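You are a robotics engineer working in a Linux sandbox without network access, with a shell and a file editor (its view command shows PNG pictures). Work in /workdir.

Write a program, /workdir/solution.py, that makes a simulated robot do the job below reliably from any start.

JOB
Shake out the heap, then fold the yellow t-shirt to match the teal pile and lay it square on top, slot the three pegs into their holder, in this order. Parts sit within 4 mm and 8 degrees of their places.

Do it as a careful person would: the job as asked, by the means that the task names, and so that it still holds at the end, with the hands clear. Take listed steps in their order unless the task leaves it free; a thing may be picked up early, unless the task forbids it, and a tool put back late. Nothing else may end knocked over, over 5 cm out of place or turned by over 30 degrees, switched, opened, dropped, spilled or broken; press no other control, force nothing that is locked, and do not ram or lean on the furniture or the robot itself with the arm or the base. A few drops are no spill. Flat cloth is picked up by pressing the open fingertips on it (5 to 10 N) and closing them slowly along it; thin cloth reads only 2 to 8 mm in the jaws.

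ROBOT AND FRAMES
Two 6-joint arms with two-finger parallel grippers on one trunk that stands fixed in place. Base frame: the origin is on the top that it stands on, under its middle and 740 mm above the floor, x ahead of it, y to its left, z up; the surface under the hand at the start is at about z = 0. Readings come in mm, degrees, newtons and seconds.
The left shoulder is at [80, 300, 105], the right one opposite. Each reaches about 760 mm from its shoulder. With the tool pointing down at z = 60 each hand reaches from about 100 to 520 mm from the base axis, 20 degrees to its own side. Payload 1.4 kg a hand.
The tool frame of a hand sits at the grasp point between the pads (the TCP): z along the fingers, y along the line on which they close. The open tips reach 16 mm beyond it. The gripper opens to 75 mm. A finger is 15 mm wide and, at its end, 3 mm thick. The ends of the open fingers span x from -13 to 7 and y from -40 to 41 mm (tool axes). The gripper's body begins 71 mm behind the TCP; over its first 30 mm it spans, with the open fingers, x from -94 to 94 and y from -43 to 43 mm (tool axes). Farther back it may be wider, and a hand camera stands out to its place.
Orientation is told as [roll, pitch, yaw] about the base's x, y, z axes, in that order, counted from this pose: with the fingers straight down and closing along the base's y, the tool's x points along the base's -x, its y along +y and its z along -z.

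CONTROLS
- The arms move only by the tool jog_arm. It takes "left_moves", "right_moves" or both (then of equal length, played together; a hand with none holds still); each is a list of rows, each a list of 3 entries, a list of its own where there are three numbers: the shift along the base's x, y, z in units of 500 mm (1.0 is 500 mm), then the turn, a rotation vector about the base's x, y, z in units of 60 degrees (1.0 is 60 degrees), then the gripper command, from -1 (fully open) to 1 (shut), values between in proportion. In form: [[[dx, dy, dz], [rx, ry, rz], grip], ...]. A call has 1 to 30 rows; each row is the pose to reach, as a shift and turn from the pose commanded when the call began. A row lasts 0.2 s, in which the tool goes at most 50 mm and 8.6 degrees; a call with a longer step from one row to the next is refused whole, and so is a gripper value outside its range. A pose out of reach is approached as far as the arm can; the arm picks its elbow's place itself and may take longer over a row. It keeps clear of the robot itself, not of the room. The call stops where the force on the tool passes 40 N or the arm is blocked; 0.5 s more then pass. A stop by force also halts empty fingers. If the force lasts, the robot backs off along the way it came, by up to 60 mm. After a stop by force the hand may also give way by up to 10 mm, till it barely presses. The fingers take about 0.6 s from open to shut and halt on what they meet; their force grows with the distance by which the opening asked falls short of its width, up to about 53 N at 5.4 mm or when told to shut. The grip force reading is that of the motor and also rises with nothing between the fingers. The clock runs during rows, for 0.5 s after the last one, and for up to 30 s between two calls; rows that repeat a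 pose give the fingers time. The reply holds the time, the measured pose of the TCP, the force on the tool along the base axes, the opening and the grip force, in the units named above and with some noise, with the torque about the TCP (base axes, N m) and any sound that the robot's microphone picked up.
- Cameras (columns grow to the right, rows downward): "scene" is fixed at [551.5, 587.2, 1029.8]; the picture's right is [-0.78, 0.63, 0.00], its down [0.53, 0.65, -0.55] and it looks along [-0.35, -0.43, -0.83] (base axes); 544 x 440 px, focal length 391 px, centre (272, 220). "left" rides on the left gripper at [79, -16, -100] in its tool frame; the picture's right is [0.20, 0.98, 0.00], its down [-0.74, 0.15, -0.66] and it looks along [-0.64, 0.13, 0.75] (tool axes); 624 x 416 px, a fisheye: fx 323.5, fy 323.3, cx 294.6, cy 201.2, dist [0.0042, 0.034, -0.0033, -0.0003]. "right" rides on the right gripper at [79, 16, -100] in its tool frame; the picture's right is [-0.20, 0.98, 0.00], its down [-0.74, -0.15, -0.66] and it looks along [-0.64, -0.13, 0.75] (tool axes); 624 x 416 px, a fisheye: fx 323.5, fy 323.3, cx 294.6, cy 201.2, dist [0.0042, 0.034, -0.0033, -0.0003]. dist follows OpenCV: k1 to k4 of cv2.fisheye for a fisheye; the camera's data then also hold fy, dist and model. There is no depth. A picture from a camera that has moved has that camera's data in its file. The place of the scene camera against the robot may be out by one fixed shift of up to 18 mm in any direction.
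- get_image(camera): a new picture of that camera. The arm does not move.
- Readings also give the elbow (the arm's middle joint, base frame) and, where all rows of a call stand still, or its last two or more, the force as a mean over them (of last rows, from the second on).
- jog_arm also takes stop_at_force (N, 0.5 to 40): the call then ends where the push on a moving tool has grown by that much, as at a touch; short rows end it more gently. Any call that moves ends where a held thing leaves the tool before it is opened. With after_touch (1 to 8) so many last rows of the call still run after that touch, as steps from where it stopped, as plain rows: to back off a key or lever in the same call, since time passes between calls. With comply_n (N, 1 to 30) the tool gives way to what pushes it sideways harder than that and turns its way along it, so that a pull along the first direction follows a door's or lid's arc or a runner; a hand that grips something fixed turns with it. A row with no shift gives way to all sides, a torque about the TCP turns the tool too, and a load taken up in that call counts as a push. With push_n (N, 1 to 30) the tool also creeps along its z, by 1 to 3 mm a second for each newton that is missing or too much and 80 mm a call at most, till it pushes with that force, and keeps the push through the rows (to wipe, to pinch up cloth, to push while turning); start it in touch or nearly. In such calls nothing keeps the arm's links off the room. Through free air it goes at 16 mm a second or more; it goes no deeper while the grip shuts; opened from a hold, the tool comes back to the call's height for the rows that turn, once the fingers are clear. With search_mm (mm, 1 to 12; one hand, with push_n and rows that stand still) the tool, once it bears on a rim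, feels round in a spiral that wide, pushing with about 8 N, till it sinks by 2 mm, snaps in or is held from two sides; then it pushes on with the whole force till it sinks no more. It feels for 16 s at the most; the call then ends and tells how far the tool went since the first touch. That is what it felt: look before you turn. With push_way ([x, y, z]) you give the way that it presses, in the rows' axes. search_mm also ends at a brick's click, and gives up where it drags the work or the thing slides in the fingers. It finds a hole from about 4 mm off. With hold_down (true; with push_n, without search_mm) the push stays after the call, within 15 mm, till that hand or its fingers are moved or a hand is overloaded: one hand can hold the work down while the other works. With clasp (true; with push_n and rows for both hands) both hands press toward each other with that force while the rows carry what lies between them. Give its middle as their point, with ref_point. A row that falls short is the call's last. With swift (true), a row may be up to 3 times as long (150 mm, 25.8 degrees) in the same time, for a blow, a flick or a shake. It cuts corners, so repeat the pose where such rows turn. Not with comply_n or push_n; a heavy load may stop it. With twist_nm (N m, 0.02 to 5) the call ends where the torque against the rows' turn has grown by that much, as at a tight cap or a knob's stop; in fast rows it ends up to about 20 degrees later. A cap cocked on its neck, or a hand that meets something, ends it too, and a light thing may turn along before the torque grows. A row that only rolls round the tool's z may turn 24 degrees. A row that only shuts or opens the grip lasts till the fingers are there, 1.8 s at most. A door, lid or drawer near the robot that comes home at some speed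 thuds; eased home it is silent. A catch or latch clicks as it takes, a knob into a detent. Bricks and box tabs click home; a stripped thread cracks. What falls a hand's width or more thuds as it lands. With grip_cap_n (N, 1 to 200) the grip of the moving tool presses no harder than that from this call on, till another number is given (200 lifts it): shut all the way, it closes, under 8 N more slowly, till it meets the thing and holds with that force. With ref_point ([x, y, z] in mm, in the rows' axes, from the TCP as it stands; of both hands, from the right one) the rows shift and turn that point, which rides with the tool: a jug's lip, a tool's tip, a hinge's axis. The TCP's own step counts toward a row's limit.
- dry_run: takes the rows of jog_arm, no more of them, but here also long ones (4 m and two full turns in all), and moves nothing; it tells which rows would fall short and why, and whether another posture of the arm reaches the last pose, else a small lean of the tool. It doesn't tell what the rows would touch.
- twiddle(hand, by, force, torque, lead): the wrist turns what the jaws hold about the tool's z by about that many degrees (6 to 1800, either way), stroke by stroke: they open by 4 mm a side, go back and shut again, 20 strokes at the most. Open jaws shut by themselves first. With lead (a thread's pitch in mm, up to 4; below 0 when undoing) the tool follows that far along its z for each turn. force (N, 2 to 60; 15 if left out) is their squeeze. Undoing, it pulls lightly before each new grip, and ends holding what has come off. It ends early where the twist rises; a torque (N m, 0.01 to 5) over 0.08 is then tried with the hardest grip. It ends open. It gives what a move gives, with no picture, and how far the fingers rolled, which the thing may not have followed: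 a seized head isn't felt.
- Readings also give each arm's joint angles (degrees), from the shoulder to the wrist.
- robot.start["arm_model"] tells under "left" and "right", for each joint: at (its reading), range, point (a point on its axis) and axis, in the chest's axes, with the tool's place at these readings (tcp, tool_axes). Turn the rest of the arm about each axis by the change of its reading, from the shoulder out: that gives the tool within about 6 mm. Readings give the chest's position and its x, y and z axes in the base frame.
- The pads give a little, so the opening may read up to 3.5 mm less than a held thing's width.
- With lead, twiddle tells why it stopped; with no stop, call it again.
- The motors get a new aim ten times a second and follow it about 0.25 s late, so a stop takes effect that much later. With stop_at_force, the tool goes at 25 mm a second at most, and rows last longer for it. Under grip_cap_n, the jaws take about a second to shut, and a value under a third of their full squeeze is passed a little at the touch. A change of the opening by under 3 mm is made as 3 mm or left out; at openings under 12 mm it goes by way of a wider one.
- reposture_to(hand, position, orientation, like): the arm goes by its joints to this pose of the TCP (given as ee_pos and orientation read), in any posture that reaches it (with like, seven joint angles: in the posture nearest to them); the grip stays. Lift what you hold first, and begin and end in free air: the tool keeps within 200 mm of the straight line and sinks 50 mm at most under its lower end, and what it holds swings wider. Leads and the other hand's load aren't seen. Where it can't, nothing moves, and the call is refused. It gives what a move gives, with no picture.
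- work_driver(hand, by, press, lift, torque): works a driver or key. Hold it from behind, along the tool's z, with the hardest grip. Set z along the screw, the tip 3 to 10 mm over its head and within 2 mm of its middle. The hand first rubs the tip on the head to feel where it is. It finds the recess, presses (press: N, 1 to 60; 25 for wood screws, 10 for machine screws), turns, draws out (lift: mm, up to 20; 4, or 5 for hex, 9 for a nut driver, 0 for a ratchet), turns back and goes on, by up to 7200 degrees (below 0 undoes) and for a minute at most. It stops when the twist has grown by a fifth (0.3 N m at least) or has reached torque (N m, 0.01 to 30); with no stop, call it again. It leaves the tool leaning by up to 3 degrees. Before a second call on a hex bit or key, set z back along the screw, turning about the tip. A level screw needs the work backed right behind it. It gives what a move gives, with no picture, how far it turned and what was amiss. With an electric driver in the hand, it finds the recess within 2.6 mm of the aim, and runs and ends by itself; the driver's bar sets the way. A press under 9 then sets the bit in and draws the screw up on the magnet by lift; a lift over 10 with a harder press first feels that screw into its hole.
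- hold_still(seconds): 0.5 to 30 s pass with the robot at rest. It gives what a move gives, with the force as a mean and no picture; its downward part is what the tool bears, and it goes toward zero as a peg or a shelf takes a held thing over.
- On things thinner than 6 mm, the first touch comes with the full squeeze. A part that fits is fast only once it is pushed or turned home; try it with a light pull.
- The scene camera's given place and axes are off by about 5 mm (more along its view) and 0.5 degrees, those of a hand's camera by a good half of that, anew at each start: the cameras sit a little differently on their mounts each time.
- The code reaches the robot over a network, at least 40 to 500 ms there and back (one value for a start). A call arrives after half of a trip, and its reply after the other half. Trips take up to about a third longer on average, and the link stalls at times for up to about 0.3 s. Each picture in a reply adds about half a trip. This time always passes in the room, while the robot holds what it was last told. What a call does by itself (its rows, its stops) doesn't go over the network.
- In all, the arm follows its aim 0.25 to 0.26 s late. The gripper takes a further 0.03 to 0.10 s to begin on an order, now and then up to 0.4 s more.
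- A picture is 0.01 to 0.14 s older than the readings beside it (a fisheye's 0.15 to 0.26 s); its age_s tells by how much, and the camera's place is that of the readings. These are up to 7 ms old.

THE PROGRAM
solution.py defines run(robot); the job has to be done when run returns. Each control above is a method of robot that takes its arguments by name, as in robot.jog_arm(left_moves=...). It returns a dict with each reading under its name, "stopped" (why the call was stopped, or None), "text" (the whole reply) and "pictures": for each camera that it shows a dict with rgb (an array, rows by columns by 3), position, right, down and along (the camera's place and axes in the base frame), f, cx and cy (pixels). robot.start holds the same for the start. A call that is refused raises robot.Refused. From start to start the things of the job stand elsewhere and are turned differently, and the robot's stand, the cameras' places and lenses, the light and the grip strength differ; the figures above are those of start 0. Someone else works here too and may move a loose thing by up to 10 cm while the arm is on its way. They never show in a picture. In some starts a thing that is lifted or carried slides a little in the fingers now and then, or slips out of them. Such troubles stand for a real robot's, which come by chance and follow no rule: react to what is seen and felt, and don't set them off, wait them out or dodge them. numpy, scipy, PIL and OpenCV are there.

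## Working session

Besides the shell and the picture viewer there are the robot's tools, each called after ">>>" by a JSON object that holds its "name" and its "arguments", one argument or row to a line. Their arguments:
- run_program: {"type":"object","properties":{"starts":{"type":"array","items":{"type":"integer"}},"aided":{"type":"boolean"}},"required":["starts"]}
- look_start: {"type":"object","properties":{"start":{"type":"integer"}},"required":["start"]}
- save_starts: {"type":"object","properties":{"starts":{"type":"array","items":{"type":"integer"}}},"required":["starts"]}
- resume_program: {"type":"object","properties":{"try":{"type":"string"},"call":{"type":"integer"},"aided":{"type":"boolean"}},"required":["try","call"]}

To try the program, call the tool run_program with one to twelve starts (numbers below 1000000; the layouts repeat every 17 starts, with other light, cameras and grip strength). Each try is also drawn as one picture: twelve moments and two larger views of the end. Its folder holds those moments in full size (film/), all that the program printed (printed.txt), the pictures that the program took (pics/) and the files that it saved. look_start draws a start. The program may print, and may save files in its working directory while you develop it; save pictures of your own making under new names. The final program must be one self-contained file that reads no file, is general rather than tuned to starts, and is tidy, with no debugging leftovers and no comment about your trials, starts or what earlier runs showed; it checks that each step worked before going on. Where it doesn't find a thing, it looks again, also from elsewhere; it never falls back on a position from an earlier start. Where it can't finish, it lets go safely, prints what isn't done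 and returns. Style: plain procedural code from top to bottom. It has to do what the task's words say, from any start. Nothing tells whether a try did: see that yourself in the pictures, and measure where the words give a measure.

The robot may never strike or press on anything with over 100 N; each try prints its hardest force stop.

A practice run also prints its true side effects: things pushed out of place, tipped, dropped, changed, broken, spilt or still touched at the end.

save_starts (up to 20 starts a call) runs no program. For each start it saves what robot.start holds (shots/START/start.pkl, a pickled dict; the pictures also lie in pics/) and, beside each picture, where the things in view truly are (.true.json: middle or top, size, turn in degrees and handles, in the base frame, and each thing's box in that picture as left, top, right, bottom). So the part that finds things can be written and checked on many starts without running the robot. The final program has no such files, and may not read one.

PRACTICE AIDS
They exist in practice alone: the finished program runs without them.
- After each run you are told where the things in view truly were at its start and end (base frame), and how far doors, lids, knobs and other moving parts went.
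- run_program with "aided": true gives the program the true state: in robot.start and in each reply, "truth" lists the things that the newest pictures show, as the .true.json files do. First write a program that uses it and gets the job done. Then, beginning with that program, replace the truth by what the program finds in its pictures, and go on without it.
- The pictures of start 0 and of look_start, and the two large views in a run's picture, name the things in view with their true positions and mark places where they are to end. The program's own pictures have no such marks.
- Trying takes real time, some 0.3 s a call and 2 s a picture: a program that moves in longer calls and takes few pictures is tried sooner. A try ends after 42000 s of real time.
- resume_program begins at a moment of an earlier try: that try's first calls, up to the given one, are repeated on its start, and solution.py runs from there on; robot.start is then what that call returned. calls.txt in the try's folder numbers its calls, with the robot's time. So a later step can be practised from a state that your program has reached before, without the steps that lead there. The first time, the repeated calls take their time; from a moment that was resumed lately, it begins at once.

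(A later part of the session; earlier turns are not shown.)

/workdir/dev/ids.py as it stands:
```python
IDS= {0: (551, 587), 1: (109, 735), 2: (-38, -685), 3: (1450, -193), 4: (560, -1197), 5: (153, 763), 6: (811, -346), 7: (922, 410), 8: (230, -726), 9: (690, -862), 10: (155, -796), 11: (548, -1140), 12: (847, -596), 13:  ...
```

```bash
cd /workdir; cat src/d_shirt.py; cat src/z_dbg.py
```

```text
# ---------------------------------------------------------------- shaking out

FULL_LENGTH = 405  # a shirt that measures less from its hem has its top fallen over
SLEEVES = 242  # how far the spread sleeves end from the shirt's middle


def choose_lane(pile):
    """The shirt is laid out straight ahead, or askew by as much as keeps its sleeve off the things on the right."""
    picture = look_down("right", np.array([440, pile[1] + 90, 0]), 300)
    found = [points for colour in (green, red) for points in patches(picture, colour, (490, -300), (60, 250), 2, (10,))
             if len(points) > 120]
    state["skew"] = np.clip((np.concatenate(found + [[[0, -400]]])[:, 1].max() + 275) / 7.4, 0, 13)
    log('  skew', state['skew'], [f[:, 1].max() for f in found if len(f)])  #dbg


def lane(distance):
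    """The point of the shirt's middle line that lies this far from the hem."""
    return np.array([V['hemx'], 1.5 * state["skew"]]) + distance * heading(state["skew"])


def reach(hand, p):
    return np.linalg.norm(p - BASE[hand])


def see_heap(centre):
    """The heap's footprint as the left hand sees it from above."""
    for height in (340, 400):
        picture = look_down("left", at(centre, 0), height)
        points = footprint(picture, yellow, centre, 320, 1.5, (1, 6))
        if len(points) < 2000:
            raise Setback("the shirt is not where it was seen")
        centre = box_of(points)[0]
        u, v = project(picture, np.column_stack([points, np.ones(len(points))]))
        if v.min() > 6:
            break
    return points


def take_heap(points, corner_first):
    """Pinch the heap at the two points of its outline that lie farthest apart, or else at the corner nearest to
    the robot and the point farthest from that. What is out of reach is dragged nearer first."""
    for _ in range(4):
        if np.linalg.norm(np.subtract(*farthest_pair(points))) < 320 or not state["shaken"]:
            points = see_heap(box_of(points)[0])
        ends = farthest_pair(points)
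        if corner_first:
            corner = tip_of(points, -AHEAD)
            ends = corner, max(ends, key=lambda p: np.linalg.norm(p - corner))
        ends = dict(zip(HANDS, sorted(ends, key=lambda p: -p[1])))
        spots = {h: spot(points, p, ends[OTHER[h]] - p, 27, -AHEAD) for h, p in ends.items()}
        far = max(HANDS, key=lambda h: reach(h, ends[h]))
        if reach(far, ends[far]) < 585:
            return take(spots, above=160)
        hand = min(HANDS, key=lambda h: reach(h, ends[far]))
        take({hand: spots[far]}, above=160)
        (p, R), toward = pose(hand), unit(BASE[far] - ends[far])
        goal = p[:2] + toward * (reach(far, ends[far]) - 545)
        carry([{hand: (at(q, z), R)} for q, z in ((p, 22), (goal, 22), (goal, 12))])
        let_go({hand: -spots[far]["inward"] * 22})
        points = see_shirt()
    raise Setback("the shirt is out of reach")


def shake_and_lay():
    """Hang the shirt between the hands, pull it taut, shake it and draw it flat onto the table."""
    def hands(x, z):
        return {h: (np.array([x, 8 * state["skew"] + SIDE[h] * half, z]), tool(0)) for h in HANDS}

    care = (0.2, 1, 0.2)
    half = max(span() / 2, 125)
    carry([shifted(HANDS, UP * 130), hands(380, 430)], care)
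    excess = 0
    while half < 240:
        before, step = span() / 2, min(35 if half < 180 else 25, 249 - half)
        half = before + step
        carry([hands(380, 430)], care)
        excess += max(0, half - span() / 2)
        half = span() / 2
        log('span', span(), 'tension', tension(), 'excess', excess)  #dbg
        if half - before < step * 0.6 or tension() > 7:
            break
    half -= min(excess, 25) + 3
    jerk = np.array([60, 0, -40])
    play({h: [(p + jerk * k, R, 0) for k in (0, 1, 0, 1, 0)]
          for h, (p, R) in planned([hands(380, 430)], care)[-1].items()}, swift=True)
    carry([hands(222, 360)], care, rest=1)
    end = 548 if half > 215 else 505
    carry([hands(x, z) for x, z in ((247, 330), (318, 251), (end - 114, 134), (end - 28, 45), (end, 16))], care)
    let_go({h: np.array([6.0, SIDE[h] * 22]) for h in HANDS}, 24)


def hem_corner(points, hem, along, side):
    near = nearby(points, hem + side * 150 + along * 10, 50)
    return corner_of(np.vstack([near, hem + side * 130 + along * 30]), side, -along)


def find_hem(points, expected):
    """Middle of the hem, direction toward the collar, and how well the outline of the lower body fits there;
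    a direction near the expected one counts for more."""
    s, t = np.mgrid[-28:124:4, -188:192:4]
    depth = np.minimum(s, 160 - abs(t))
    weight = np.where(depth > 8, 0.2 + (depth < 36), 0) - 1.0 * (depth < -8)
    weight *= 1 + 3 * np.exp(-np.hypot(s, 160 - abs(t)) / 40)
    centre, found = points.mean(0), []
    for along in map(heading, range(0, 360, 4)):
        fits = cv2.matchTemplate(np.float32(raster(points, centre, 340, 4, along)), np.float32(weight), cv2.TM_CCORR)
        row, column = np.unravel_index(fits.argmax(), fits.shape)
        hem = centre + along * (4 * row + 28 - 340) + left_of(along) * (4 * column + 188 - 340)
        found.append((fits.max() / weight[weight > 0].sum() + 0.05 * (along @ expected > 0.94), hem, along))
    fit, hem, along = max(found, key=lambda f: f[0])
    left, right = [hem_corner(points, hem, along, side * left_of(along)) for side in (1, -1)]
    log('  hem', ((left + right) / 2).round(), angle(along).round(), angle(-left_of(left - right)).round(1), 'fit', round(float(fit), 2), 'width', np.linalg.norm(left - right).round(), 'length', ((points - hem) @ along).max().round())  #dbg
    return (left + right) / 2, -left_of(unit(left - right)), fit


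def middle_line(points, hem, along):
    """Hem and direction of a shirt that lies open, by its two sides, and whether it lies flat."""
    s, t = (points - hem) @ along, (points - hem) @ left_of(along)
    levels = np.arange(30, 200, 20)
    sides = np.array([np.percentile(np.append(t[abs(s - level) < 6], 0), [0.5, 99.5]) for level in levels])
    slope, aside = np.polyfit(levels, sides.mean(1), 1)
    hem, along = hem + left_of(along) * aside, unit(along + left_of(along) * slope)
    s, t = (points - hem) @ along, (points - hem) @ left_of(along)
    filled = 4 * ((abs(t) < 120) & (s > 200) & (s < 380)).sum() / (240 * 180)
    width = np.percentile(np.ptp(sides, axis=1), 30)
    log('  line', hem.round(), angle(along).round(1), 'width', width.round(), 'length', s.max().round(), 'filled', filled.round(2))  #dbg
    return hem, along, s.max() > 412 and filled > 0.97 and width > 292


def front_is_up(hem, along, length):
    """The front collar shows at the top of a shirt whose front is up, or on the flap that has fallen over
    the back of one that does not lie at full length."""
    centre, full = hem + along * (length - 85), length > FULL_LENGTH
    picture = look_down("left", at(centre, 0), 260)
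    score = neckline(picture, "left", centre, (50 if full else 65, 50), along if full else -along, 8)[0]
    log('  neckline', round(float(score), 2), 'full', full)  #dbg
    return (score > 1.1) == full


def take_hem(points, hem, along, yaw, camera, slants=(0, 0)):
    """Pinch the hem at its corners, with the pair of hands facing `yaw`."""
    side = left_of(along) * np.sign(along @ heading(yaw))
    take({h: edge_spot(points, hem_corner(points, hem, along, SIDE[h] * side), -along, SIDE[h] * side,
                       23 - slant / 2, 25, slant, camera) for h, slant in zip(HANDS, slants)})


def hoist(goal, yaw):
    """Stations that lift the shirt from the table to hang over a goal."""
    return [pair(midpoint() + (goal - midpoint()) * share, z, facing() + (yaw - facing()) * turned)
            for share, turned, z in ((0.03, 0, 120), (0.2, 0.2, 260), (0.5, 0.6, 390), (1, 1, 425))]


def lay_in_lane(points, hem, along, yaw):
    """Hang the shirt by its hem and draw it flat onto the table, hem toward the robot."""
    skew = state["skew"]
    take_hem(points, hem, along, yaw, None if abs(yaw) < 45 else -AHEAD)
    carry(hoist(lane(435), skew), rest=2)
    path = ((435, 370), (352, 300), (228, 195), (112, 90), (46, 32), (21, 10))
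    carry([pair(lane(s), z, skew) for s, z in path], step=40)
    let_go({h: -26 * heading(skew - SIDE[h] * 11) for h in HANDS})


def lay_crosswise(points, hem, along, yaw):
    """Lay the shirt with its hem along the middle, where either hand reaches either corner."""
    take_hem(points, hem, along, yaw, heading(yaw + 90), (0, 20))
    path = ((380, 130, 410, 35), (360, 220, 340, 60), (325, 200, 230, 80), (310, 110, 90, 90), (310, 45, 12, 90))
    carry(hoist(np.array([380, 60]), 10) + [pair((x, y), z, turned) for x, y, z, turned in path])
    let_go({h: np.array([-5 * SIDE[h], -26]) for h in HANDS})


def shake_out():
    """Shake the shirt and lay it by its hem until it lies flat in the lane with its back up."""
    expected, front_up, shakes, lays = np.zeros(2), None, 0, 0
    for _ in range(V['tries']):
        points = see_shirt()
        hem, along, fit = find_hem(points, expected)
        corners = [hem + side * 135 * left_of(along) for side in (1, -1)]
        yaws = [yaw for yaw, taken in ((angle(along), corners), (angle(-along), corners[::-1]))
                if abs(yaw) < 112 and all(135 < reach(h, p) < 590 for h, p in zip(HANDS, taken))]
        lies_open = fit > 0.95 and state["shaken"]
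        try:
            if lies_open:
                hem, along, flat = middle_line(points, hem, along)
                length = ((points - hem) @ along).max()
                if length > FULL_LENGTH or front_up is None:
                    front_up = front_is_up(hem, along, length)
                in_lane = np.linalg.norm(hem - lane(0)) < 80 and along @ heading(state["skew"]) > 0.975
                if in_lane and not front_up and (flat or (lays >= 2 and length > FULL_LENGTH)):
                    return hem, along
            right_way = [yaw for yaw in yaws if (along @ heading(yaw) < 0) == front_up]
            if not lies_open or not yaws:
                take_heap(points, shakes % 2 == 1)
                shakes, expected, front_up, lays = shakes + 1, AHEAD, None, 0
                shake_and_lay()
                state["shaken"] = True
            elif right_way or abs(yaws[0]) > 45:
                lay_in_lane(points, hem, along, (right_way + yaws)[0])
                expected, front_up, lays = heading(state["skew"]), not right_way, lays + bool(right_way)
            else:
                lay_crosswise(points, hem, along, yaws[0])
                expected, front_up = left_of(AHEAD), True
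        except Setback as setback:
            print("Trying again, as", setback)
            log('SETBACK', setback)  #dbg
            put_down()
            front_up = None
    raise Setback("the shirt does not come to lie flat")


# ---------------------------------------------------------------- folding

def mirrored(hand, line, out, z):
    """Where the cloth in a hand comes to lie when it is folded about the line through a point."""
    p = pose(hand)[0][:2]
    return at(p - 2 * out * ((p - line) @ out), z)


def fold_side(points, hem, along, hand, widths):
    """Fold the side and sleeve that lie toward this hand onto the shirt's back, `widths` from its middle
    at the chest and at the hem. The other hand takes the hem's corner first and leans out of the way."""
    out, other, s = SIDE[hand] * left_of(along), OTHER[hand], (points - hem) @ along
    cuff = tip_of(points[(s > 265) & (s < 385)], out)
    park()
    take({other: edge_spot(points, hem_corner(points, hem, along, out), out, -along, 30, 22, 0, -AHEAD)})
    carry([{other: (pose(other)[0] + UP * 8, follow(other, np.eye(3), out * 35))}])
    take({hand: spot(points, cuff, -out, 22, -AHEAD)}, 10)
    slack = V['slack'] * max(0, SLEEVES - (cuff - hem) @ out)
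    log('  cuff', ((cuff - hem) @ along).round(), ((cuff - hem) @ out).round())  #dbg
    goals = {hand: mirrored(hand, hem + out * (widths[0] - slack / 2), out, 17),
             other: mirrored(other, hem + out * widths[1], out, 15)}
    fold(goals, out, V['rise'], V['trail'], V['brush'])


def edges(points, hem, along, hand):
    """How far the side toward this hand lies from the shirt's middle, at the chest and at the hem."""
    s, t = (points - hem) @ along, SIDE[hand] * (points - hem) @ left_of(along)
    found = np.array([np.percentile(np.append(t[abs(s - level) < 35], 0), 99.5) for level in (325, 45)])
    log('  edges', hand, [round(np.percentile(np.append(t[abs(s - level) < 15], 0), 99.5)) for level in (20, 60, 130, 200, 270, 330, 385)])  #dbg
    return found


def fold_sides(hem, along, width):
    """Fold the shirt to a strip of this width that tapers toward the hem, so that the shoulders will cover that."""
    points = see_shirt()
    hem, along, _ = middle_line(points, *find_hem(points, along)[:2])
    widths = np.array([width, width - V['taper']]) / 2
    for hand, roll in zip(HANDS, V['roll_in']):
        fold_side(points, hem, along, hand, widths + roll)
        points = sharpened(see_shirt(14))
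        if abs(edges(points, hem, along, hand) - widths).max() > V['serr']:
            raise Setback("a side of the shirt did not fold over as it should")
    edges(points, hem, along, 'left')  #dbg
    return points, along


def fold_in_half(points, along):
    """Lay the shoulders on the hem."""
    left, s = left_of(along), points @ along
    corners = {h: corner_of(points[s > s.max() - 90], SIDE[h] * left, along) for h in HANDS}
    take({h: edge_spot(points, corners[h], SIDE[h] * left, along, V['cback'], V['cdepth'], V['cslant'], -AHEAD)
          for h in HANDS}, 12, V['cslope'], least=V['cleast'])
    line = along * (np.mean(list(corners.values()), 0) @ along + np.percentile(s, 1) - V['over']) / 2
    sides = np.percentile(points[s < s.min() + 100] @ left, [1, 99])
    aside = V['centre'] * (sides.mean() - midpoint() @ left)
    log('  half', 'aside', aside.round(), 'span', span().round(), 'length', np.ptp(s).round(), 'line', (line @ along - s.min()).round())  #dbg
    goals = {h: mirrored(h, line, along, V['cend']) + at(left * (aside + SIDE[h] * V['ctaut']), 0) for h in HANDS}
    fold(goals, along, V['crise'], V['clean'], V['cbrush'], V['csweep'])
    points = see_folded(yellow, box_of(see_shirt(30))[0], 14)[0]
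    box = box_of(points, along)
    log('  outline', *map(np.round, outline_of(points, *box[:2])))  #dbg
    log('  packet', box[0].round(), angle(box[1]).round(1), box[2].round(), box[3].round(), 'fill', (4 * len(points) / box[2] / box[3]).round(2))  #dbg
    return points, box


# ---------------------------------------------------------------- the pile

PILE_TOP = 50
LONGEST, SHORTEST = 782, 166  # how far from their axes the arms reach with the shirt hanging from them


def find_pile():
    """Roughly where the scene camera shows the teal pile."""
    for radius in (200, 300):
        park((300, -400), radius)
        points = footprint(look("scene"), teal, (300, -400), 330, 2, (12, PILE_TOP))
        if len(points) > 6000:
            log('  pile scene', *[np.round(v, 2) for v in box_of(points)])  #dbg
            return box_of(points)[0]
    raise Setback("the teal pile is not in sight")


def see_pile():
    """Middle, axis, length and width of the teal pile."""
    state["pile"] = find_pile()
    points = see_folded(teal, state["pile"], PILE_TOP - 12)[0]
    box = box_of(points)
    log('  pile hand', box[0].round(), angle(box[1]).round(1), box[2].round(), box[3].round(), *map(np.round, outline_of(points, *box[:2])))  #dbg
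    return box


def within_reach(places):
    """The nearest places for both hands, as far apart as before, that the arms can take."""
    x, y = (places["right"] - at(BASE["right"], 0))[:2]
    shift = np.array([max(0, np.sqrt(max(0, SHORTEST ** 2 - y ** 2)) - x), 0, 0])
    x, y, z = places["left"] + shift - at(BASE["left"], 105)
    longest = 20 + np.sqrt((LONGEST - 20) ** 2 - z ** 2)
    shift[1] = max(0, -y - np.sqrt(longest ** 2 - x ** 2))
    return {h: p + shift for h, p in places.items()}


def out_of_the_way(hand):
    fly({hand: (np.array([330, SIDE[hand] * 150, 150]), tool(0, (12, 0)))}, 150)


def side_spot(points, packet, hand, back, depth):
    """On the folded shirt's side, `back` mm from its fold; deeper where a sleeve peeks out."""
    middle, along, length, _ = packet
    out, s = SIDE[hand] * left_of(along), (points - middle) @ along
    corner = corner_of(points[s > length / 2 - 80], out, along)
    level = points[abs((corner - points) @ along - back) < 10]
    peeking = np.percentile(level @ out, 99) - corner @ out
    log('  peeking', hand, peeking.round())  #dbg
    return spot(points, corner - along * back + out * peeking, -out, depth + np.clip(peeking - 6, 0, 20), -AHEAD)


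def stack(points, packet):
    """Lift the folded shirt near its fold and draw it onto the pile, collar first.

    The left hand holds it from the side, so that it reaches the pile, and rolls with it.
    """
    middle, along, length, _ = packet
    left, end = left_of(along), points[(points - middle) @ along > length / 2 - 80]
    centre, axis = see_pile()[:2]
    take({"left": side_spot(points, packet, "left", *V['pleft'])}, 26, V['pslope'][0], least=V['pleast'])
    take({"right": side_spot(points, packet, "right", *V['pright'])}, 26, V['pslope'][1], least=V['pleast'])
    starts = {h: pose(h)[0][:2] for h in HANDS}
    ahead = (midpoint() - middle) @ along
    aside = (midpoint() - np.mean([corner_of(end, side * left, along) for side in (1, -1)], 0)) @ left + V['pside'][1]
    ends = {h: centre + axis * (ahead + V['pout'][h == 'right']) + left_of(axis) * (aside + SIDE[h] * (span() / 2 + V['ptaut']))
            for h in HANDS}
    hang = length / 2 + ahead
    log('  stack', {h: (starts[h].round(), ends[h].round(), reading(h, 'grip_width')) for h in HANDS}, 'span', span().round(), 'hang', round(hang), 'aside', aside.round())  #dbg

    def station(share, shift, z, roll, lean=75):
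        """A share of the way to the pile, with the held end tipped up by so many degrees."""
        places = within_reach({h: at(starts[h] + (ends[h] - starts[h]) * share + shift,
                                     z + V['psag'] * (h == "left") * share) for h in HANDS})
        swing = turn(UP, share * (angle(axis) - angle(along)))
        leans = {"left": -left * lean, "right": state["grip"]["right"]["inward"] * V['plean']}
        return {h: (places[h], follow(h, swing @ turn(at(left, 0), -min(roll, V['proll'][h == "right"])), leans[h])) for h in HANDS}

    lift, start, drop = V['plift'] * hang, left_of(axis) * V['pside'][0] - axis * (hang + V['pdrag']), hang + V['pclear']
    high = PILE_TOP + drop + 25
    carry([station(0, -along * 5, 45, 15, 35), station(0, -along * lift * .6, drop * 0.6, 55, 45), station(0, -along * lift, drop + 15, 85, 50),
           station(0.1, -along * lift * .6, high, 90, 55)], step=V['pcarry'])
    carry([station(0.7, -axis * 60, high, 90), station(1, start, high, 90)], step=V['pcarry'], rest=2)
    look('scene')  #dbg
    lay = [station(1, start * back, PILE_TOP + max(z * drop, V['pend'] + 6), roll) for back, z, roll in V['ppath']]
    carry([station(1, start, PILE_TOP + drop, 90)] + lay + [station(1, 0, PILE_TOP + V['pend'], 0)], floor=PILE_TOP - 25, step=V['pstep'])
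    let_go({"left": -unit(pose("left")[1][:2, 2]) * V['pbrush']}, V['pgap'])
    if np.linalg.norm(pose("right")[0][:2] - ends["right"]) > 8:
        carry([{"right": (at(ends["right"], PILE_TOP + V['pend']), pose("right")[1])}], step=15)
    let_go({"right": -state["grip"]["right"]["inward"] * V['pbrush']}, V['pgap'])
    out_of_the_way("left")
    return centre, axis


def see_stack(centre, axis):
    points, picture = see_folded(yellow, state["pile"], PILE_TOP + 8)
    box = box_of(points, axis)
    pile = np.vstack(patches(picture, teal, centre, 250, 2, (PILE_TOP - 12,)) + [centre])
    log('  STACK', 'box', ((box[0] - centre) @ np.column_stack([axis, left_of(axis)])).round(), 'turn', (angle(box[1]) - angle(axis)).round(), box[2].round(), box[3].round(), 'fill', (4 * len(points) / box[2] / box[3]).round(2),
        'edges', *map(np.round, outline_of(points, centre, axis)), 'own', outline_of(points, *box[:2])[1].round(), 'teal', sum(outline_of(pile, centre, axis)).round())  #dbg
    return points


def undo():
    """Pinch the upper layers in the middle of the shirt, wherever it lies, and let it fall open."""
    park((300, -200), 330)
    scene = look("scene")
    points = footprint(scene, yellow, (350, -100), (300, 720), 2, (10,))
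    if len(points) < 2000:
        raise Setback("the yellow shirt is not in sight")
    floor = PILE_TOP * (np.linalg.norm(points.mean(0) - state["pile"]) < 170)
    points = footprint(scene, yellow, (350, -100), (300, 720), 2, (floor + 10,))
    centre = min(points, key=lambda p: np.linalg.norm(p - points.mean(0)))
    hand = min(HANDS, key=lambda h: reach(h, centre))
    take({hand: spot(points, centre, SIDE[hand] * left_of(AHEAD), V['udepth'], -AHEAD, floor + 10)}, 20, 0, 170)
    draw_out(hand)
import time, pickle, inspect
V = {}
def log(*a):
    with open('log.txt', 'a') as f: print(*a, file=f)
def where():
    names = [f.function for f in inspect.stack(0)[2:]]
    names = names[:names.index('run')] if 'run' in names else names
    names = [n for n in names if n not in ('g', 'play', 'follow', 'look', 'job', '<dictcomp>', '<listcomp>')]
    return '.'.join(names[::-1][:3]) or 'job'
def note(rows):
    r = state['readings']; state['n'] += 1
    extra = [l for l in r['text'].split('\n') if not l.startswith(('time_s', 'left_', 'right_', 'chest', 'stop')) and 'allow a turn' not in l]
    log('#%d' % state['n'], where(), 't', r['time_s'], 'wall %.0f' % (time.time() - state['t0']), r['stopped'] or '', extra or '')
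    for h in rows:
        log('   ', h, pose(h)[0].round(1), 'err', (pose(h)[0] - rows[h][-1][0]).round(), r[h + '_orientation'], 'F', r[h + '_wrist_force'], 'w', r[h + '_grip_width'])
def keep(c, r, p):
    state['n'] += 1; tag = where()
    state['log'].append((tag, c, dict({k: v for k, v in state['readings'].items() if k not in ('pictures', 'text')}, n=state['n'], truth=r.get('truth'), errors=dict(state['errors']), raw={k: v for k, v in r['pictures'][c].items() if k != 'rgb'}), p))
    cv2.imwrite('v%03d_%s_%s.jpg' % (state['n'], tag, c), np.asarray(p['rgb'])[:, :, ::-1], [1, 90])
    if 'truth' in r and V.get('pegs'):
        log('  TRUTH #%d' % state['n'], *[(t['name'][:5], t['centre'], t['yaw'], t['tilt']) for t in r['truth'] if 'red' in t['name'] or 'holder' in t['name'] or 'laundry' in t['name'] and c == 'scene'])
    if 'truth' in r and c == 'scene':
        state['truth'] = r['truth']
        for t in r['truth']:
            if 'yellow' in t['name']: log('  TRUTH #%d' % state['n'], {k: np.round(v, 2).tolist() for k, v in t.items() if k not in ('name', 'box')})
            elif 'teal' in t['name'] and t['centre'][2] > 30: log('  TRUTH pile', t['centre'], t['yaw'])
def dump():
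    L = [(t, c, r, dict(p, rgb=cv2.imencode('.png', np.asarray(p['rgb']))[1])) for t, c, r, p in state['log']]
    pickle.dump(L, open('log.pkl', 'wb'))
def begin(robot):
    state.update(robot=robot, readings=robot.start, opening={h: 75 for h in HANDS}, grip={}, t0=time.time(), n=0, log=[], truth=robot.start.get('truth'))
    state.update(shaken=False, errors={name: usual for name, (usual, _) in ERRORS.items()}); state['mount'] = {h: camera_mount(h) for h in HANDS}
def truth(name): return [t for t in state['truth'] if name in t['name']]
def which(robot):
    k = robot.start['pictures']['scene']['position']
    return min(IDS, key=lambda i: np.linalg.norm(np.subtract(IDS[i], k)))
def trace(st, wishes, cost):
    if not V.get('trace'): return
    q = {h: joints(h, *st[h]) for h in st}
    log('    plan', where(), '%.2f' % cost, *['%s p%s q%s x%s z%s s%.0f ex%.0f' % (h[0], st[h][0].round().astype(int), q[h].round().astype(int), st[h][1][:, 0].round(1), st[h][1][:, 2].round(1), strain(h, q[h][None], balls(OTHER[h], q[OTHER[h]]) if len(q) > 1 else None, 0)[0], np.degrees(np.arccos(np.clip(st[h][1][:, 0] @ wishes[h][1][:, 0], -1, 1))) if wishes else 0) for h in st])
def show(P): return '%s %s' % (P[0].round(1), Rot.from_matrix(P[1]).as_euler('xyz', degrees=True).round(1))
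```

```bash
cd /workdir; cat src/e_pegs.py; cat src/fake.py; cat src/ids.py | cut -c1-300
```

```text
# ---------------------------------------------------------------- pegs and holder

SLOTS = (30.0, 0.0, -30.0)  # places of the slots across the holder
SLOT_FLOOR, RAIL_TOP = 8, 16
GRIP_HEIGHT = 8.5  # of the fingertips over a held peg's underside, so that they stay above the rails
TABLE_END = 575  # beyond this x the cameras see the room


def greenness(view):
    r, g, b = view[..., 0], view[..., 1], view[..., 2]
    return (g - r - np.maximum(0, b - g + 8)) / (g + 30)


def redness(view):
    r, g, b = view[..., 0], view[..., 1], view[..., 2]
    return (r - g - 2.5 * np.maximum(0, g - b)) / (r + 30) - 0.12


def green(view, step):
    return (greenness(view) > 0.03) & (view[..., 2] - view[..., 0] < 0.8 * (view[..., 1] - view[..., 0]))


def green_block(view, step):
    """Green, without the fringe of the teal pile, and with the slots between the holder's rails filled in."""
    pile = morph(morph(teal(view, step), cv2.MORPH_OPEN, 40 / step), cv2.MORPH_DILATE, 14 / step)
    return morph(green(view, step) & ~pile, cv2.MORPH_CLOSE, 30 / step)


def red(view, step):
    return (redness(view) > 0.08) & (view[..., 0] > 70)


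def pink(view):
    """Red, even where glare has bleached it."""
    r, g, b = view[..., 0], view[..., 1], view[..., 2]
    return r - g - 1.5 * np.maximum(0, g - b) > 6


def holder_shape(hit):
    """How far inside the holder's green parts each line of sight passes; `hit` gives its x and y at a height."""
    levels = [hit(z) for z in (SLOT_FLOOR, RAIL_TOP)]
    outline = np.max([np.minimum(47 - abs(x), 50 - abs(y)) for x, y in levels], 0)
    slots = [np.min([np.minimum(41 - abs(x), 7.8 - abs(y - slot)) for x, y in levels], 0) for slot in SLOTS]
    return np.minimum(outline, -np.max(slots, 0))


def peg_shape(hit, layers=((0.5, 10), (3, 28), (8.5, 38), (14, 28), (16.5, 10))):
    """Likewise for a peg; each layer has a height and tells how far the tapered end reaches there."""
    levels = [(hit(z), length) for z, length in layers]
    return np.max([np.minimum(np.minimum(38 + x, length - x), 6 - abs(y)) for (x, y), length in levels], 0)


def slotted_peg_shape(hit):
    return peg_shape(hit, ((6.5, 36), (8.5, 38), (14, 28), (16.5, 10)))


def placed(frame, places, z):
    """Points for a grid of places at one height in the frame of a pose."""
    return frame[0] + np.dstack([places, np.full(places.shape[:2], z)]) @ frame[1].T


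def fit(picture, colour, shape, guess, half, doubt):
    """Pose of a thing, near a guess, at which its shape covers the pixels of its colour best, and the misfit.

    `doubt` tells how far the guess may be off: shifts and turns along the thing's own axes.
    """
    p, R = guess
    points = placed(guess, grid((0, 0), half, 1), 10)
    view = sample(picture, points)
    strength = colour(view)
    dim = view.max(-1) < 0.42 * np.percentile(view.max(-1), 70)
    glare = (view.min(-1) > 215) | ((view.min(-1) > 150) & (redness(view) > -0.1))
    hidden = (dim & (strength < 0.1)) | glare | (red(view, 1) & (colour is greenness))
    clear = ~morph(hidden, cv2.MORPH_DILATE, 3)
    target = np.clip(0.4 + 5 * strength, 0, 1)
    eye, doubt = np.array(picture["position"], float), np.array(doubt, float)

    def moved(change):
        return p + R @ (change * doubt)[:3], R @ cv2.Rodrigues(np.radians((change * doubt)[3:]))[0]

    def misfit(change, blur, used):
        q, S = moved(change)
        origin, sight = (eye - q) @ S, (points[used] - eye) @ S
        inside = shape(lambda z: (origin[:2] + sight[:, :2] * (z - origin[2]) / sight[:, 2:]).T)
        wrong = 0.5 + 0.5 * np.tanh(inside / blur) - target[used]
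        return np.concatenate([np.tanh(1.5 * wrong) * blur / 1.5, change * 2.5])

    change = np.zeros(6)
    for blur, skip in ((5, 3), (2, 2), (0.8, 1)):
        used = clear & (np.indices(clear.shape) % skip == 0).all(0)
        found = least_squares(misfit, change, args=(blur, used), max_nfev=12)
        change = found.x
    state['fit'] = view, target, clear, np.arctanh(misfit(change, 0.8, np.ones(clear.shape, bool))[:-6].reshape(clear.shape) * 1.5 / .8) / 1.5 + target  #dbg
    return moved(change), (abs(found.fun) > 0.38).sum() / max(1200, target[used].sum())


def combined(a, b):
    """Pose b, given in the frame of pose a."""
    return a[0] + a[1] @ b[0], a[1] @ b[1]


def inverse(a):
    return -a[1].T @ a[0], a[1].T


def level(p, yaw):
    return at(p, SLOT_FLOOR), turn(UP, yaw)


def holder_in(picture, guess=None):
    """The holder's pose in a hand's picture, or None."""
    guesses = [guess] if guess else []
    for points in patches(picture, green_block, np.array(picture["position"]) + [80, 0, 0], 300, 2, (12,)):
        centre, axis, length, width = box_of(points)
        if 60 < min(length, width) and max(length, width) < 135:
            guesses += [(at(centre, 0), turn(UP, angle(axis) + extra)) for extra in (0, 90, -90)]
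    for start in guesses:
        if start[1][0, 0] > -0.1:
            holder, misfit = fit(picture, greenness, holder_shape, start, 64, (10, 10, 10, 3, 3, 6))
            log('  holder', show(holder), 'misfit', round(misfit, 3))  #dbg
            stayed = start is guess and np.linalg.norm(holder[0] - guess[0]) < 8
            if misfit < (0.42 if stayed else 0.2):
                return holder
    return None


def pegs_in(picture, centre, half):
    """Rough poses of the pegs in a picture, by their near ends, since glare may bleach the far ones."""
    found = []
    for points in patches(picture, red, centre, half, 1, (20,)):
        middle, axis, length, width = box_of(points)
        if width > length:
            axis, length, width = left_of(axis) * np.sign(-axis[1]), width, length
        log('  red', middle.round(), round(angle(axis)), round(length), round(width))  #dbg
        if 16 < length < 110 and width < 36 and middle[0] - axis[0] * length / 2 < TABLE_END - 15:
            found.append(level(middle + axis * (40 - length / 2), angle(axis)))
    return found


def seat(holder, slot):
    return combined(holder, (np.array([0, slot, SLOT_FLOOR]), np.eye(3)))


def peg_in_slot(picture, holder, slot):
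    """The pose of the peg that covers a slot, if one does, and whether it lies flat in it."""
    place = seat(holder, slot)
    if pink(sample(picture, placed(place, grid((-15, 0), (18, 5), 1), 14))).mean() < 0.15:
        return None, False
    peg, misfit = fit(picture, redness, slotted_peg_shape, place, (50, 14), (5, 5, 0.3, 0.2, 0.3, 5))
    off = combined(inverse(place), peg)
    aside = abs(off[0][1]) + 38 * abs(off[1][1, 0])
    log('  seated', slot, show(off), 'aside', aside.round(1), 'misfit', round(misfit, 3))  #dbg
    return peg, misfit < 0.25 and abs(off[0][0]) < 6 and aside < V['aside']


def upright(places, yaw):
    """Tool axes with which the right hand reaches these places, its jaws level and closing across `yaw`."""
    return plan({"right": (np.array(places), tool(yaw))}, SAME_SLOPE)[0]["right"]


def find_holder():
    """Roughly where the scene camera shows the holder."""
    for radius in (200, 320):
        park((450, -380), radius)
        for points in patches(look("scene"), green_block, (400, -200), (200, 560), 2, (12,)):
            if all(75 < size < 160 for size in box_of(points)[2:]):
                return box_of(points)[0]
    raise Setback("the peg holder is not in sight")


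def survey_pegs():
    """The holder, its empty slots and the pegs that are not yet in it, seen from aside and above."""
    holder, loose = None, []
    for shift in ((-70, -90), (-70, -170), (-60, 110), (-70, -280), (-150, -60), (-70, -20)):
        place = at(state["holder"] + shift, 105)
        fly({"right": (place, upright([place], 0))}, 105, 0)
        picture = look("right")
        seen = holder_in(picture)
        if seen:
            holder, state["holder"] = seen, seen[0][:2]
            slots = {slot: peg_in_slot(picture, holder, slot) for slot in SLOTS}
            covering = [peg for peg, _ in slots.values() if peg]
            loose = [peg for peg, seated in slots.values() if peg and not seated]
        elif not holder:
            state["holder"] = find_holder()
            continue
        margin = (60, 14) if seen else (70, 45)
        loose += [peg for peg in pegs_in(picture, place, 280)
                  if all(abs(combined(inverse(other), peg)[0][:2] / margin).max() > 1 for other in covering)]
        if loose or len(covering) == len(SLOTS):
            return holder, [slot for slot, (peg, _) in slots.items() if not peg], loose
    raise Setback("the holder or a peg is not in sight")


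def touch_down():
    """Lower the right hand till it bears on something; gives its height."""
    for _ in range(4):
        z = pose("right")[0][2]
        go(shifted(["right"], 0), rest=6, push_n=V['tpush'], push_way=[0, 0, -1])
        if z - pose("right")[0][2] < 4:
            break
    return pose("right")[0][2]


def holds_peg():
    return state["opening"]["right"] == 0 and reading("right", "grip_width") > 8


def pick_peg(peg, holder, heights):
    """Take a peg by its middle, at the first of these heights over the ground that works; gives its pose in the hand."""
    hand = "right"
    for _ in range(4):
        R = upright([at(peg[0], 8), at(peg[0], 50), at(holder[0], 50)], angle(peg[1][:, 0]))
        fly({hand: (at(peg[0], 55) + 8 * peg[1][:, 0], R)}, 70, 32)
        picture, before = look(hand), peg
        guesses = [peg] + sorted(pegs_in(picture, peg[0], 130), key=lambda other: np.linalg.norm(other[0] - peg[0]))[:1]
        peg, misfit = min((fit(picture, redness, peg_shape, guess, (55, 16), (8, 5, 1, 0.3, 0.5, 8)) for guess in guesses),
                          key=lambda found: found[1])
        log('  peg', show(peg), 'misfit', round(misfit, 3), 'was', show(before))  #dbg
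        if misfit > 0.5:
            raise Setback("the peg is not where it was seen")
        if np.linalg.norm((peg[0] - before[0])[:2]) < 20:
            break
    R = turn(UP, angle(peg[1][:, 0]) - angle(before[1][:, 0])) @ R
    go({hand: (at(peg[0], 36), R)}, rest=1)
    go({hand: (at(peg[0], 14 + sag(R)), R)}, step=24)
    ground = touch_down()
    for height in heights:
        goal = at(peg[0], ground + height), R
        for _ in range(3):
            go({hand: goal}, opening=32)
            if np.linalg.norm((pose(hand)[0] - goal[0]) * (0.5, 0.5, 1)) < 1.3:
                break
        go(shifted([hand], 0), opening=0, rest=3)
        p, axes = pose(hand)
        log('  ground', round(ground, 1), 'delta', round(p[2] - ground, 1))  #dbg
        if holds_peg():
            return combined(inverse((p, axes)), (at(p, ground), axes_from(np.cross(axes[:, 1], UP), -axes[:, 2])))
        go(shifted([hand], 0), opening=32, rest=2)
    raise Setback("the fingers missed the peg")


def end_gap(picture, holder, y):
    """How far behind the holder's near edge a peg begins that rests on the rails at y."""
    peg = redness(sample(picture, placed(holder, grid((-27, y), (25, 3), 0.25), RAIL_TOP)))
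    wall = greenness(sample(picture, placed(holder, grid((-27, y), (25, 8), 0.25), SLOT_FLOOR)))
    return (np.argmax(peg.mean(1) > 0) - np.argmax(wall.mean(1) > 0)) / 4


def see_held_peg(grasp, holder, slot, height=None):
    """The newest estimates of the peg's pose in the hand and of the holder's pose, from the hand's camera.

    `height` tells how far the peg is over the floor of the slot, if that is known.
    """
    picture = look("right")
    if not holds_peg():
        raise Setback("the peg slipped from the fingers")
    holder = holder_in(picture, holder)
    if not holder:
        raise Setback("the holder is not where it was seen")
    p, R = combined(pose("right"), grasp)
    if height:
        eye = np.array(picture["position"], float)
        p = eye + (p - eye) * (seat(holder, slot)[0][2] + height - eye[2]) / (p[2] - eye[2])
    peg, misfit = fit(picture, redness, peg_shape, (p, R), (55, 14), (6, 3, 0.2, 0.1, 0.3, 0.2))
    grasp = combined(inverse(pose("right")), peg)
    if height:
        x, y = combined(inverse(holder), peg)[0][:2]
        log('  gap', round(x, 1), end_gap(picture, holder, y) - 9.3)  #dbg
        holder = combined(holder, (np.array([np.clip(x + 9.3 - end_gap(picture, holder, y), -3, 10), 0, 0]), np.eye(3)))
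    log('  held', height, *map(np.round, peg_offset(grasp, holder, slot), (1, 1)), 'misfit', round(misfit, 3), 'grasp', grasp[0].round(1))  #dbg
    return grasp, holder


def peg_offset(grasp, holder, slot):
    """The held peg's shift and turn from its seat."""
    p, R = combined(inverse(seat(holder, slot)), combined(pose("right"), grasp))
    return p, angle(R[:, 0])


def rest_on_rail(grasp, holder, slot, side):
    """Set the peg on the rail to one side of its slot, where the camera shows its offset without parallax."""
    hand = "right"

    def over_rail(z):
        (p, R), (off, twist) = pose(hand), peg_offset(grasp, holder, slot)
        return {hand: (at(p + holder[1] @ ([2, 7 * side, 0] - off * [1, 1, 0]), z), turn(UP, -twist) @ R)}

    p, R = pose(hand)
    clear = max(p[2] + 15, SLOT_FLOOR + GRIP_HEIGHT + sag(R) + 30)
    go({hand: (at(p, clear), R)}, step=20)
    for _ in range(4):
        go(over_rail(clear), step=30)
        grasp, holder = see_held_peg(grasp, holder, slot)
        if np.linalg.norm(over_rail(clear)[hand][0] - pose(hand)[0]) < 6:
            break
    go(over_rail(pose(hand)[0][2] - np.clip(peg_offset(grasp, holder, slot)[0][2] - 10, 8, 20)), step=12)
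    touch_down()
    return see_held_peg(grasp, holder, slot, RAIL_TOP - SLOT_FLOOR)


def corner_first(grasp, holder, slot, side):
    """Dip a near corner of the peg into the slot, slide it to the slot's side and set the peg upright there;
    tells whether it has sunk to the floor."""
    hand = "right"
    (p, R), twist = pose(hand), peg_offset(grasp, holder, slot)[1]
    origin, axes = seat(holder, slot)
    corner = combined(combined((p, R), grasp), (np.array([-38, 6.5 * side, 0]), np.eye(3)))[0]

    def tipped(x, y, rise, roll, pitch):
        swing = turn(axes[:, 0], -side * roll) @ turn(axes[:, 1], -pitch) @ turn(UP, -twist)
        place = at(origin + axes @ [x - 38, side * y, RAIL_TOP - SLOT_FLOOR], corner[2] + rise)
        return {hand: (place + swing @ (p - corner), swing @ R)}

    roll, pitch, x, y = V['roll'], V['pitch'], V['cx'], V['cy']
    go(shifted([hand], UP * 12), tipped(x + 3, y - 3, 10, roll, pitch), step=8)
    go(tipped(x, y, 2, roll, pitch), step=5)
    rise = touch_down() - tipped(x, y, 0, roll, pitch)[hand][0][2]
    log('  dipped', round(rise, 1), (pose(hand)[0] - tipped(x, y, rise, roll, pitch)[hand][0]).round(1)); look(hand)  #dbg
    push = {"step": V['sstep'], "rest": 3, "push_n": V['ipush'], "push_way": [0, 0, -1]}
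    go(tipped(V['ex'], y, rise, roll, pitch), tipped(V['ex'], V['ey'], rise, roll, V['pitch2']),
       tipped(V['ex'], V['ey2'], rise, 0, 0), wait=1, **push)
    if 1.5 < p[2] - pose(hand)[0][2] < V['sunk']:
        log('  half sunk', round(p[2] - pose(hand)[0][2], 1), 'at', peg_offset(grasp, holder, slot)[0].round(1)); look(hand)  #dbg
        go(shifted([hand], -7 * np.sign(peg_offset(grasp, holder, slot)[0][0] + 1) * axes[:, 0]), **push)
    log('  SANK', round(p[2] - pose(hand)[0][2], 1), 'at', peg_offset(grasp, holder, slot)[0].round(1)); look(hand)  #dbg
    return p[2] - pose(hand)[0][2] > V['sunk']


def insert_peg(grasp, holder, slot):
    for _ in range(4):
        side = state["side"] = -state["side"]
        grasp, holder = rest_on_rail(grasp, holder, slot, -side)
        if corner_first(grasp, holder, slot, side):
            go(shifted(["right"], -side * V['back'] * holder[1][:, 1]))
            return release_peg()
    raise Setback("the peg does not go into its slot")


def release_peg():
    go(shifted(["right"], 0), opening=26, rest=2)
    go(shifted(["right"], -pose("right")[1][:, 2] * 45), step=20)


def set_down(place):
    """Lay the held peg down; one that is held on its side is rolled upright."""
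    hand = "right"
    p, R = pose(hand)
    rolled = turn(np.cross(R[:, 1], UP), -62 if reading(hand, "grip_width") > 14.5 else 0) @ R
    go({hand: (at(p, 60), R)}, {hand: (at(place, 60), R)}, {hand: (at(place, 60), rolled)}, step=30)
    go({hand: (at(place, 22), rolled)}, step=20)
    touch_down()
    release_peg()


def slot_pegs():
    """Put the loose pegs into the empty slots until all three are seen to sit in them.

    A peg that lies on the holder or on its side is first laid down properly beside the holder.
    """
    state.update(holder=find_holder(), side=1)
    for _ in range(V['prounds']):
        holder, empty, loose = survey_pegs()
        if not loose:
            return
        peg, *others = sorted(loose, key=lambda other: np.linalg.norm(other[0] - holder[0]))
        on_holder = abs(combined(inverse(holder), peg)[0][:2]).max() < 52
        free = next(p for p in (holder[0] + holder[1] @ [-25, y, 0] for y in range(100, 500, 50))
                    if all(np.linalg.norm(other[0] - p) > 48 for other in others))
        try:
            grasp = pick_peg(peg, holder, (1.5,) if on_holder else (GRIP_HEIGHT, 1.5))
            if np.linalg.norm(grasp[0]) < 4.5 or reading("right", "grip_width") > 14.5 or not empty:
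                set_down(free)
            else:
                insert_peg(grasp, holder, max(empty, key=lambda s: np.linalg.norm(seat(holder, s)[0] - peg[0])))
        except Setback as setback:
            print("Trying again, as", setback)
            log('SETBACK', setback)  #dbg
            if holds_peg():
                set_down(free)
            else:
                release_peg()
    raise Setback("not all pegs are in the holder")
import pickle, json, numpy as np, sys, os, cv2, time
from scipy.spatial.transform import Rotation as Rot
sys.path.insert(0,'/workdir/dev'); import cam
class Refused(Exception): pass
def sym(pts,x0,y0): return np.array([(x0+s,y0+t) for t,s in pts]+[(x0+s,y0-t) for t,s in pts[::-1]],float)
FLAT=[(160,0),(160,262),(205,258),(242,338),(135,395),(55,428),(0,410)]
def rect(c,yaw,l,w):
    u=np.array([np.cos(np.radians(yaw)),np.sin(np.radians(yaw))]); v=np.array([-u[1],u[0]])
    return np.array([np.array(c[:2])+u*a*l/2+v*b*w/2 for a,b in((1,1),(1,-1),(-1,-1),(-1,1))])
class Fake:
    Refused=Refused
    def __init__(s,i,ns):
        s.ns=ns; s.start=pickle.load(open(f'/workdir/shots/{i}/start.pkl','rb'))
        s.T=s.start['truth']=json.load(open(f'/workdir/shots/{i}/pics/000_scene.true.json'))['things']
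        s.r=dict(s.start); s.r['text']=''; s.bad=[]; s.stage='heap'; s.drag=np.zeros(2); s.hook(); s.shut=False; s.gap=[]
        t=[t for t in s.T if 'teal' in t['name']][0]; s.pile=np.array(t['centre'][:2]); s.yaw=t['yaw']-90
        s.mount={}
        for h in('left','right'):
            p,R=s.pose(h); c=s.start['pictures'][h]; s.mount[h]={k:R.T@(np.array(c[k])-(p if k=='position' else 0)) for k in('position','right','down','along')}
        dice=np.random.default_rng(i); s.err={k:u+dice.normal(size=len(u))*sd for k,(u,sd) in ns['ERRORS'].items()}
    def pose(s,h): return np.array(s.r[h+'_ee_pos']),Rot.from_euler('xyz',s.r[h+'_orientation'],degrees=True).as_matrix()@np.diag([-1.,1,-1])
    def shirt(s):
        V=s.ns['V']; sk=s.ns['state'].get('skew',0); y=8*sk; k=s.stage
        if k=='heap': return np.array([t for t in s.T if 'yellow' in t['name']][0]['corners'])[:,:2]+s.drag,0,2
        if k=='s1': return sym([(158,0),(158,250),(200,240),(245,315)],240,y),0,2
        if k=='cross': return sym(FLAT,0,0)@np.array([[0,1],[-1,0]])+[310,24],0,2
        y=0; hx=V.get('hemx',160); P=sym(FLAT,0,0); T=lambda P: P@s.ns['turn'](s.ns['UP'],sk)[:2,:2].T+s.ns['lane'](0)
        if k=='flat':
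            if not hasattr(s,'spread'): P[:,1]=np.clip(P[:,1],-205,205)
            return T(P),0,2
        sg=1 if V.get('order',['left'])[0]=='left' else -1; P[:,1]=y+sg*np.minimum(sg*(P[:,1]-y),94)
        if k=='f1': return T(P),0,3
        P[:,1]=np.clip(P[:,1],y-94,y+94)
        if k=='f2': return T(P),0,3
        if k=='half': return T(rect((80,0),0,220,178)),0,5
        return rect(s.pile,s.yaw,226,188),52,0
    def hook(s):
        import inspect
        def wrap(name,after):
            f=s.ns[name]
            def g(*a,**k):
                r=f(*a,**k); after([x.function for x in inspect.stack(0)]); return r
            s.ns[name]=g
        def lg(names):
            if 'take' in names: return
            if 'take_heap' in names: s.drag=s.drag+s.ns['pose'](list(s.ns['state']['grip'])[-1])[0][:2]-list(s.ns['state']['grip'].values())[-1]['p']
            for n,k in dict(shake_and_lay='s1',lay_crosswise='cross',lay_in_lane='flat',fold_side='f2' if s.stage=='f1' else 'f1',fold_in_half='half',stack='on',draw_out='s1').items():
                if n in names: s.stage=k
        wrap('let_go',lg)
        s.ns['slot_pegs']=lambda:None; s.ns['neckline']=lambda *a: (3 if s.stage in('half','on') else 0 if s.stage!='s1' or s.ns['V']['A'] else 3,None)
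    def jog_arm(s,swift=False,**kw):
        r=dict(s.r); n=0; TIP=s.ns['TIP']; tr={}
        for h in('left','right'):
            v=kw.get(h+'_moves'); p0,R0=s.pose(h); tr[h]=[(p0+R0@TIP,R0)]*30
            if not v: continue
            assert 1<=len(v)<=30 and n in(0,len(v)); n=len(v); pl,Rl=p0,R0
            for j,(d,w,g) in enumerate(v):
                p=p0+np.array(d)*500; R=Rot.from_rotvec(np.array(w)*60,degrees=True).as_matrix()@R0
                k=3 if swift else 1
                assert np.linalg.norm(p-pl)<=50*k and np.degrees(Rot.from_matrix(R@Rl.T).magnitude())<=8.6*k,(h,p,pl,np.degrees(Rot.from_matrix(R@Rl.T).magnitude()))
                q=s.ns['joints'](h,p+R@TIP,R)
                if (q<[-148,-88,24,-88,-88,-118]).any() or (q>[173,118,175,88,88,118]).any() or min(q[2]-127,q[2]+.35*q[3]-150)>0: s.bad.append((r['time_s'],h,p.round().tolist(),q.round().tolist()))
                if h=='right' and kw.get('push_n') and g<0 and (s.stage in('half','on')) and 'push_board' in [x.function for x in __import__('inspect').stack(0)]:
                    d=(p[:2]-s.pile)[1]
                    if abs(d)<114: s.pile=s.pile+[0,d-np.sign(d)*114]
                pl,Rl=p,R; tr[h][j]=(p+R@TIP,R)
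            r[h+'_ee_pos']=p.round(2).tolist(); r[h+'_orientation']=Rot.from_matrix(R@np.diag([-1.,1,-1])).as_euler('xyz',degrees=True).round(2).tolist()
            r[h+'_grip_width']=max(4.9 if s.stage=='half' else 3.9,(1-g)*37.5)
        B=[s.ns['balls'](h,np.array([s.ns['joints'](h,*a) for a in tr[h][:n]])) for h in('left','right')]; RAD=s.ns['RADII']
        g=s.ns['gap'](*B).min(); pole=min((np.linalg.norm(b[...,:2],axis=-1)-RAD).min() for b in B); low=min((b[:,:-1,2]-RAD[:-1]).min() for b in B)
        if g<28 or pole<48 or low<2: s.gap.append((r['time_s'],round(g),round(pole),round(low)))
        shut=min(r['left_grip_width'],r['right_grip_width'])<4
        s.shut=shut
        r['time_s']=round(r['time_s']+n*.2+.7,1); s.r=r
        return r
    def get_image(s,camera):
        c={k:(np.array(v) if isinstance(v,list) else v) for k,v in s.start['pictures'][camera].items()}
        if camera!='scene':
            p,R=s.pose(camera)
            for k,v in s.mount[camera].items(): c[k]=R@v+(p if k=='position' else 0)
        n=s.ns; read=dict(c); eye=np.array(c['position'],float); eff=np.eye(6)
        if camera!='scene': eff=np.vstack([n['twists'](camera,p+R@n['TIP'],R,eye),np.kron(np.eye(2),R.T)])
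        tw=s.err[camera]@eff; c=dict(c,position=eye+tw[:3],**{k:n['turn_by'](tw[3:])@c[k] for k in('right','down','along')})
        im=np.zeros_like(c['rgb']); im[:]=(150,105,70); P,z,lay=s.shirt()
        def draw(P,z,col):
            Q=np.concatenate([np.linspace(a,b,30) for a,b in zip(P,np.roll(P,-1,0))])
            cv2.fillPoly(im,[np.clip(cam.project(c,np.c_[Q,np.full(len(Q),z)]),-2e3,2e3).astype(np.int32)],col)
        if z==0:
            for k in(2,6,12,18,24)[:lay]: draw(P,k,(235,190,60))
        for k in(8,20,30,40,50): draw(rect(s.pile,s.yaw,225,185),k,(70,160,165))
        t=[t for t in s.T if 'holder' in t['name']][0]; draw(rect(t['centre'],t['yaw'],94,100),16,(70,130,90))
        if z: draw(P,z+10,(235,190,60))
        c=dict(read,rgb=im); s.r=dict(s.r,time_s=round(s.r['time_s']+.4,1))
        return {'pictures':{camera:c},'truth':s.T}
    def report(s):
        n=s.ns; tool=n['tool']; out=[]
        uses=[((490,220,3),tool(0)),((490,-20,12),tool(0,(10,-10))),((180,-140,3),tool(0)),((550,75,3),tool(-35,(20,-15))),((165,75,20),tool(-145,(15,-15))),((320,70,3),tool(0,(0,-35))),((345,-420,66),tool(10,(25,-70)))]
        for h in('left','right'):
            for p,R in uses:
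                p=np.array(p,float)
                if h=='right':
                    M=np.diag([1,-1,1]); p=M@p; R=M@R@M
                    if p[1]>400: p,R=np.array([370,-560,66.]),tool(-90)
                out.append((s.err[h]-n['state']['errors'][h])[:7]@n['twists'](h,p,R,p)[:,:3])
        print('calibration errors',' '.join(str(o.round().astype(int)) for o in out)); s.out=np.array(out)
    def hold_still(s,seconds): return s.r
if __name__=='__main__':
    import warnings; warnings.simplefilter('ignore')
    os.makedirs('/tmp/fk',exist_ok=True); os.chdir('/tmp/fk'); os.system('rm -f *.jpg')
    for i in sys.argv[1:]:
        ns={}; exec(compile(open('/workdir/solution.py').read(),'/workdir/solution.py','exec'),ns); t=time.time()
        open('log.txt','w'); f=Fake(int(i),ns); ns['V']['A']=int(i)%17 in (0,2,3,5,6,7,9,10,11,14); ns['run'](f); f.report(); print('END',i,f.r['time_s'],'cpu %.0f'%(time.time()-t),'bad',list({b[0]:b for b in f.bad}.values())[:12],'gap',f.gap,flush=True); os.system('grep -E "SETBACK|STOP" log.txt|head -3')
IDS={0: [552, 587, 1030], 1: [109, 735, 852], 2: [-39, -686, 968], 3: [1451, -193, 932], 4: [560, -1198, 948], 5: [154, 763, 827], 6: [812, -346, 1042], 7: [922, 410, 882], 8: [230, -727, 996], 9: [690, -863, 715], 10: [156, -796, 928], 11: [548, -1141, 1030], 12: [847, -596, 752], 13: [-128, -809, 
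```

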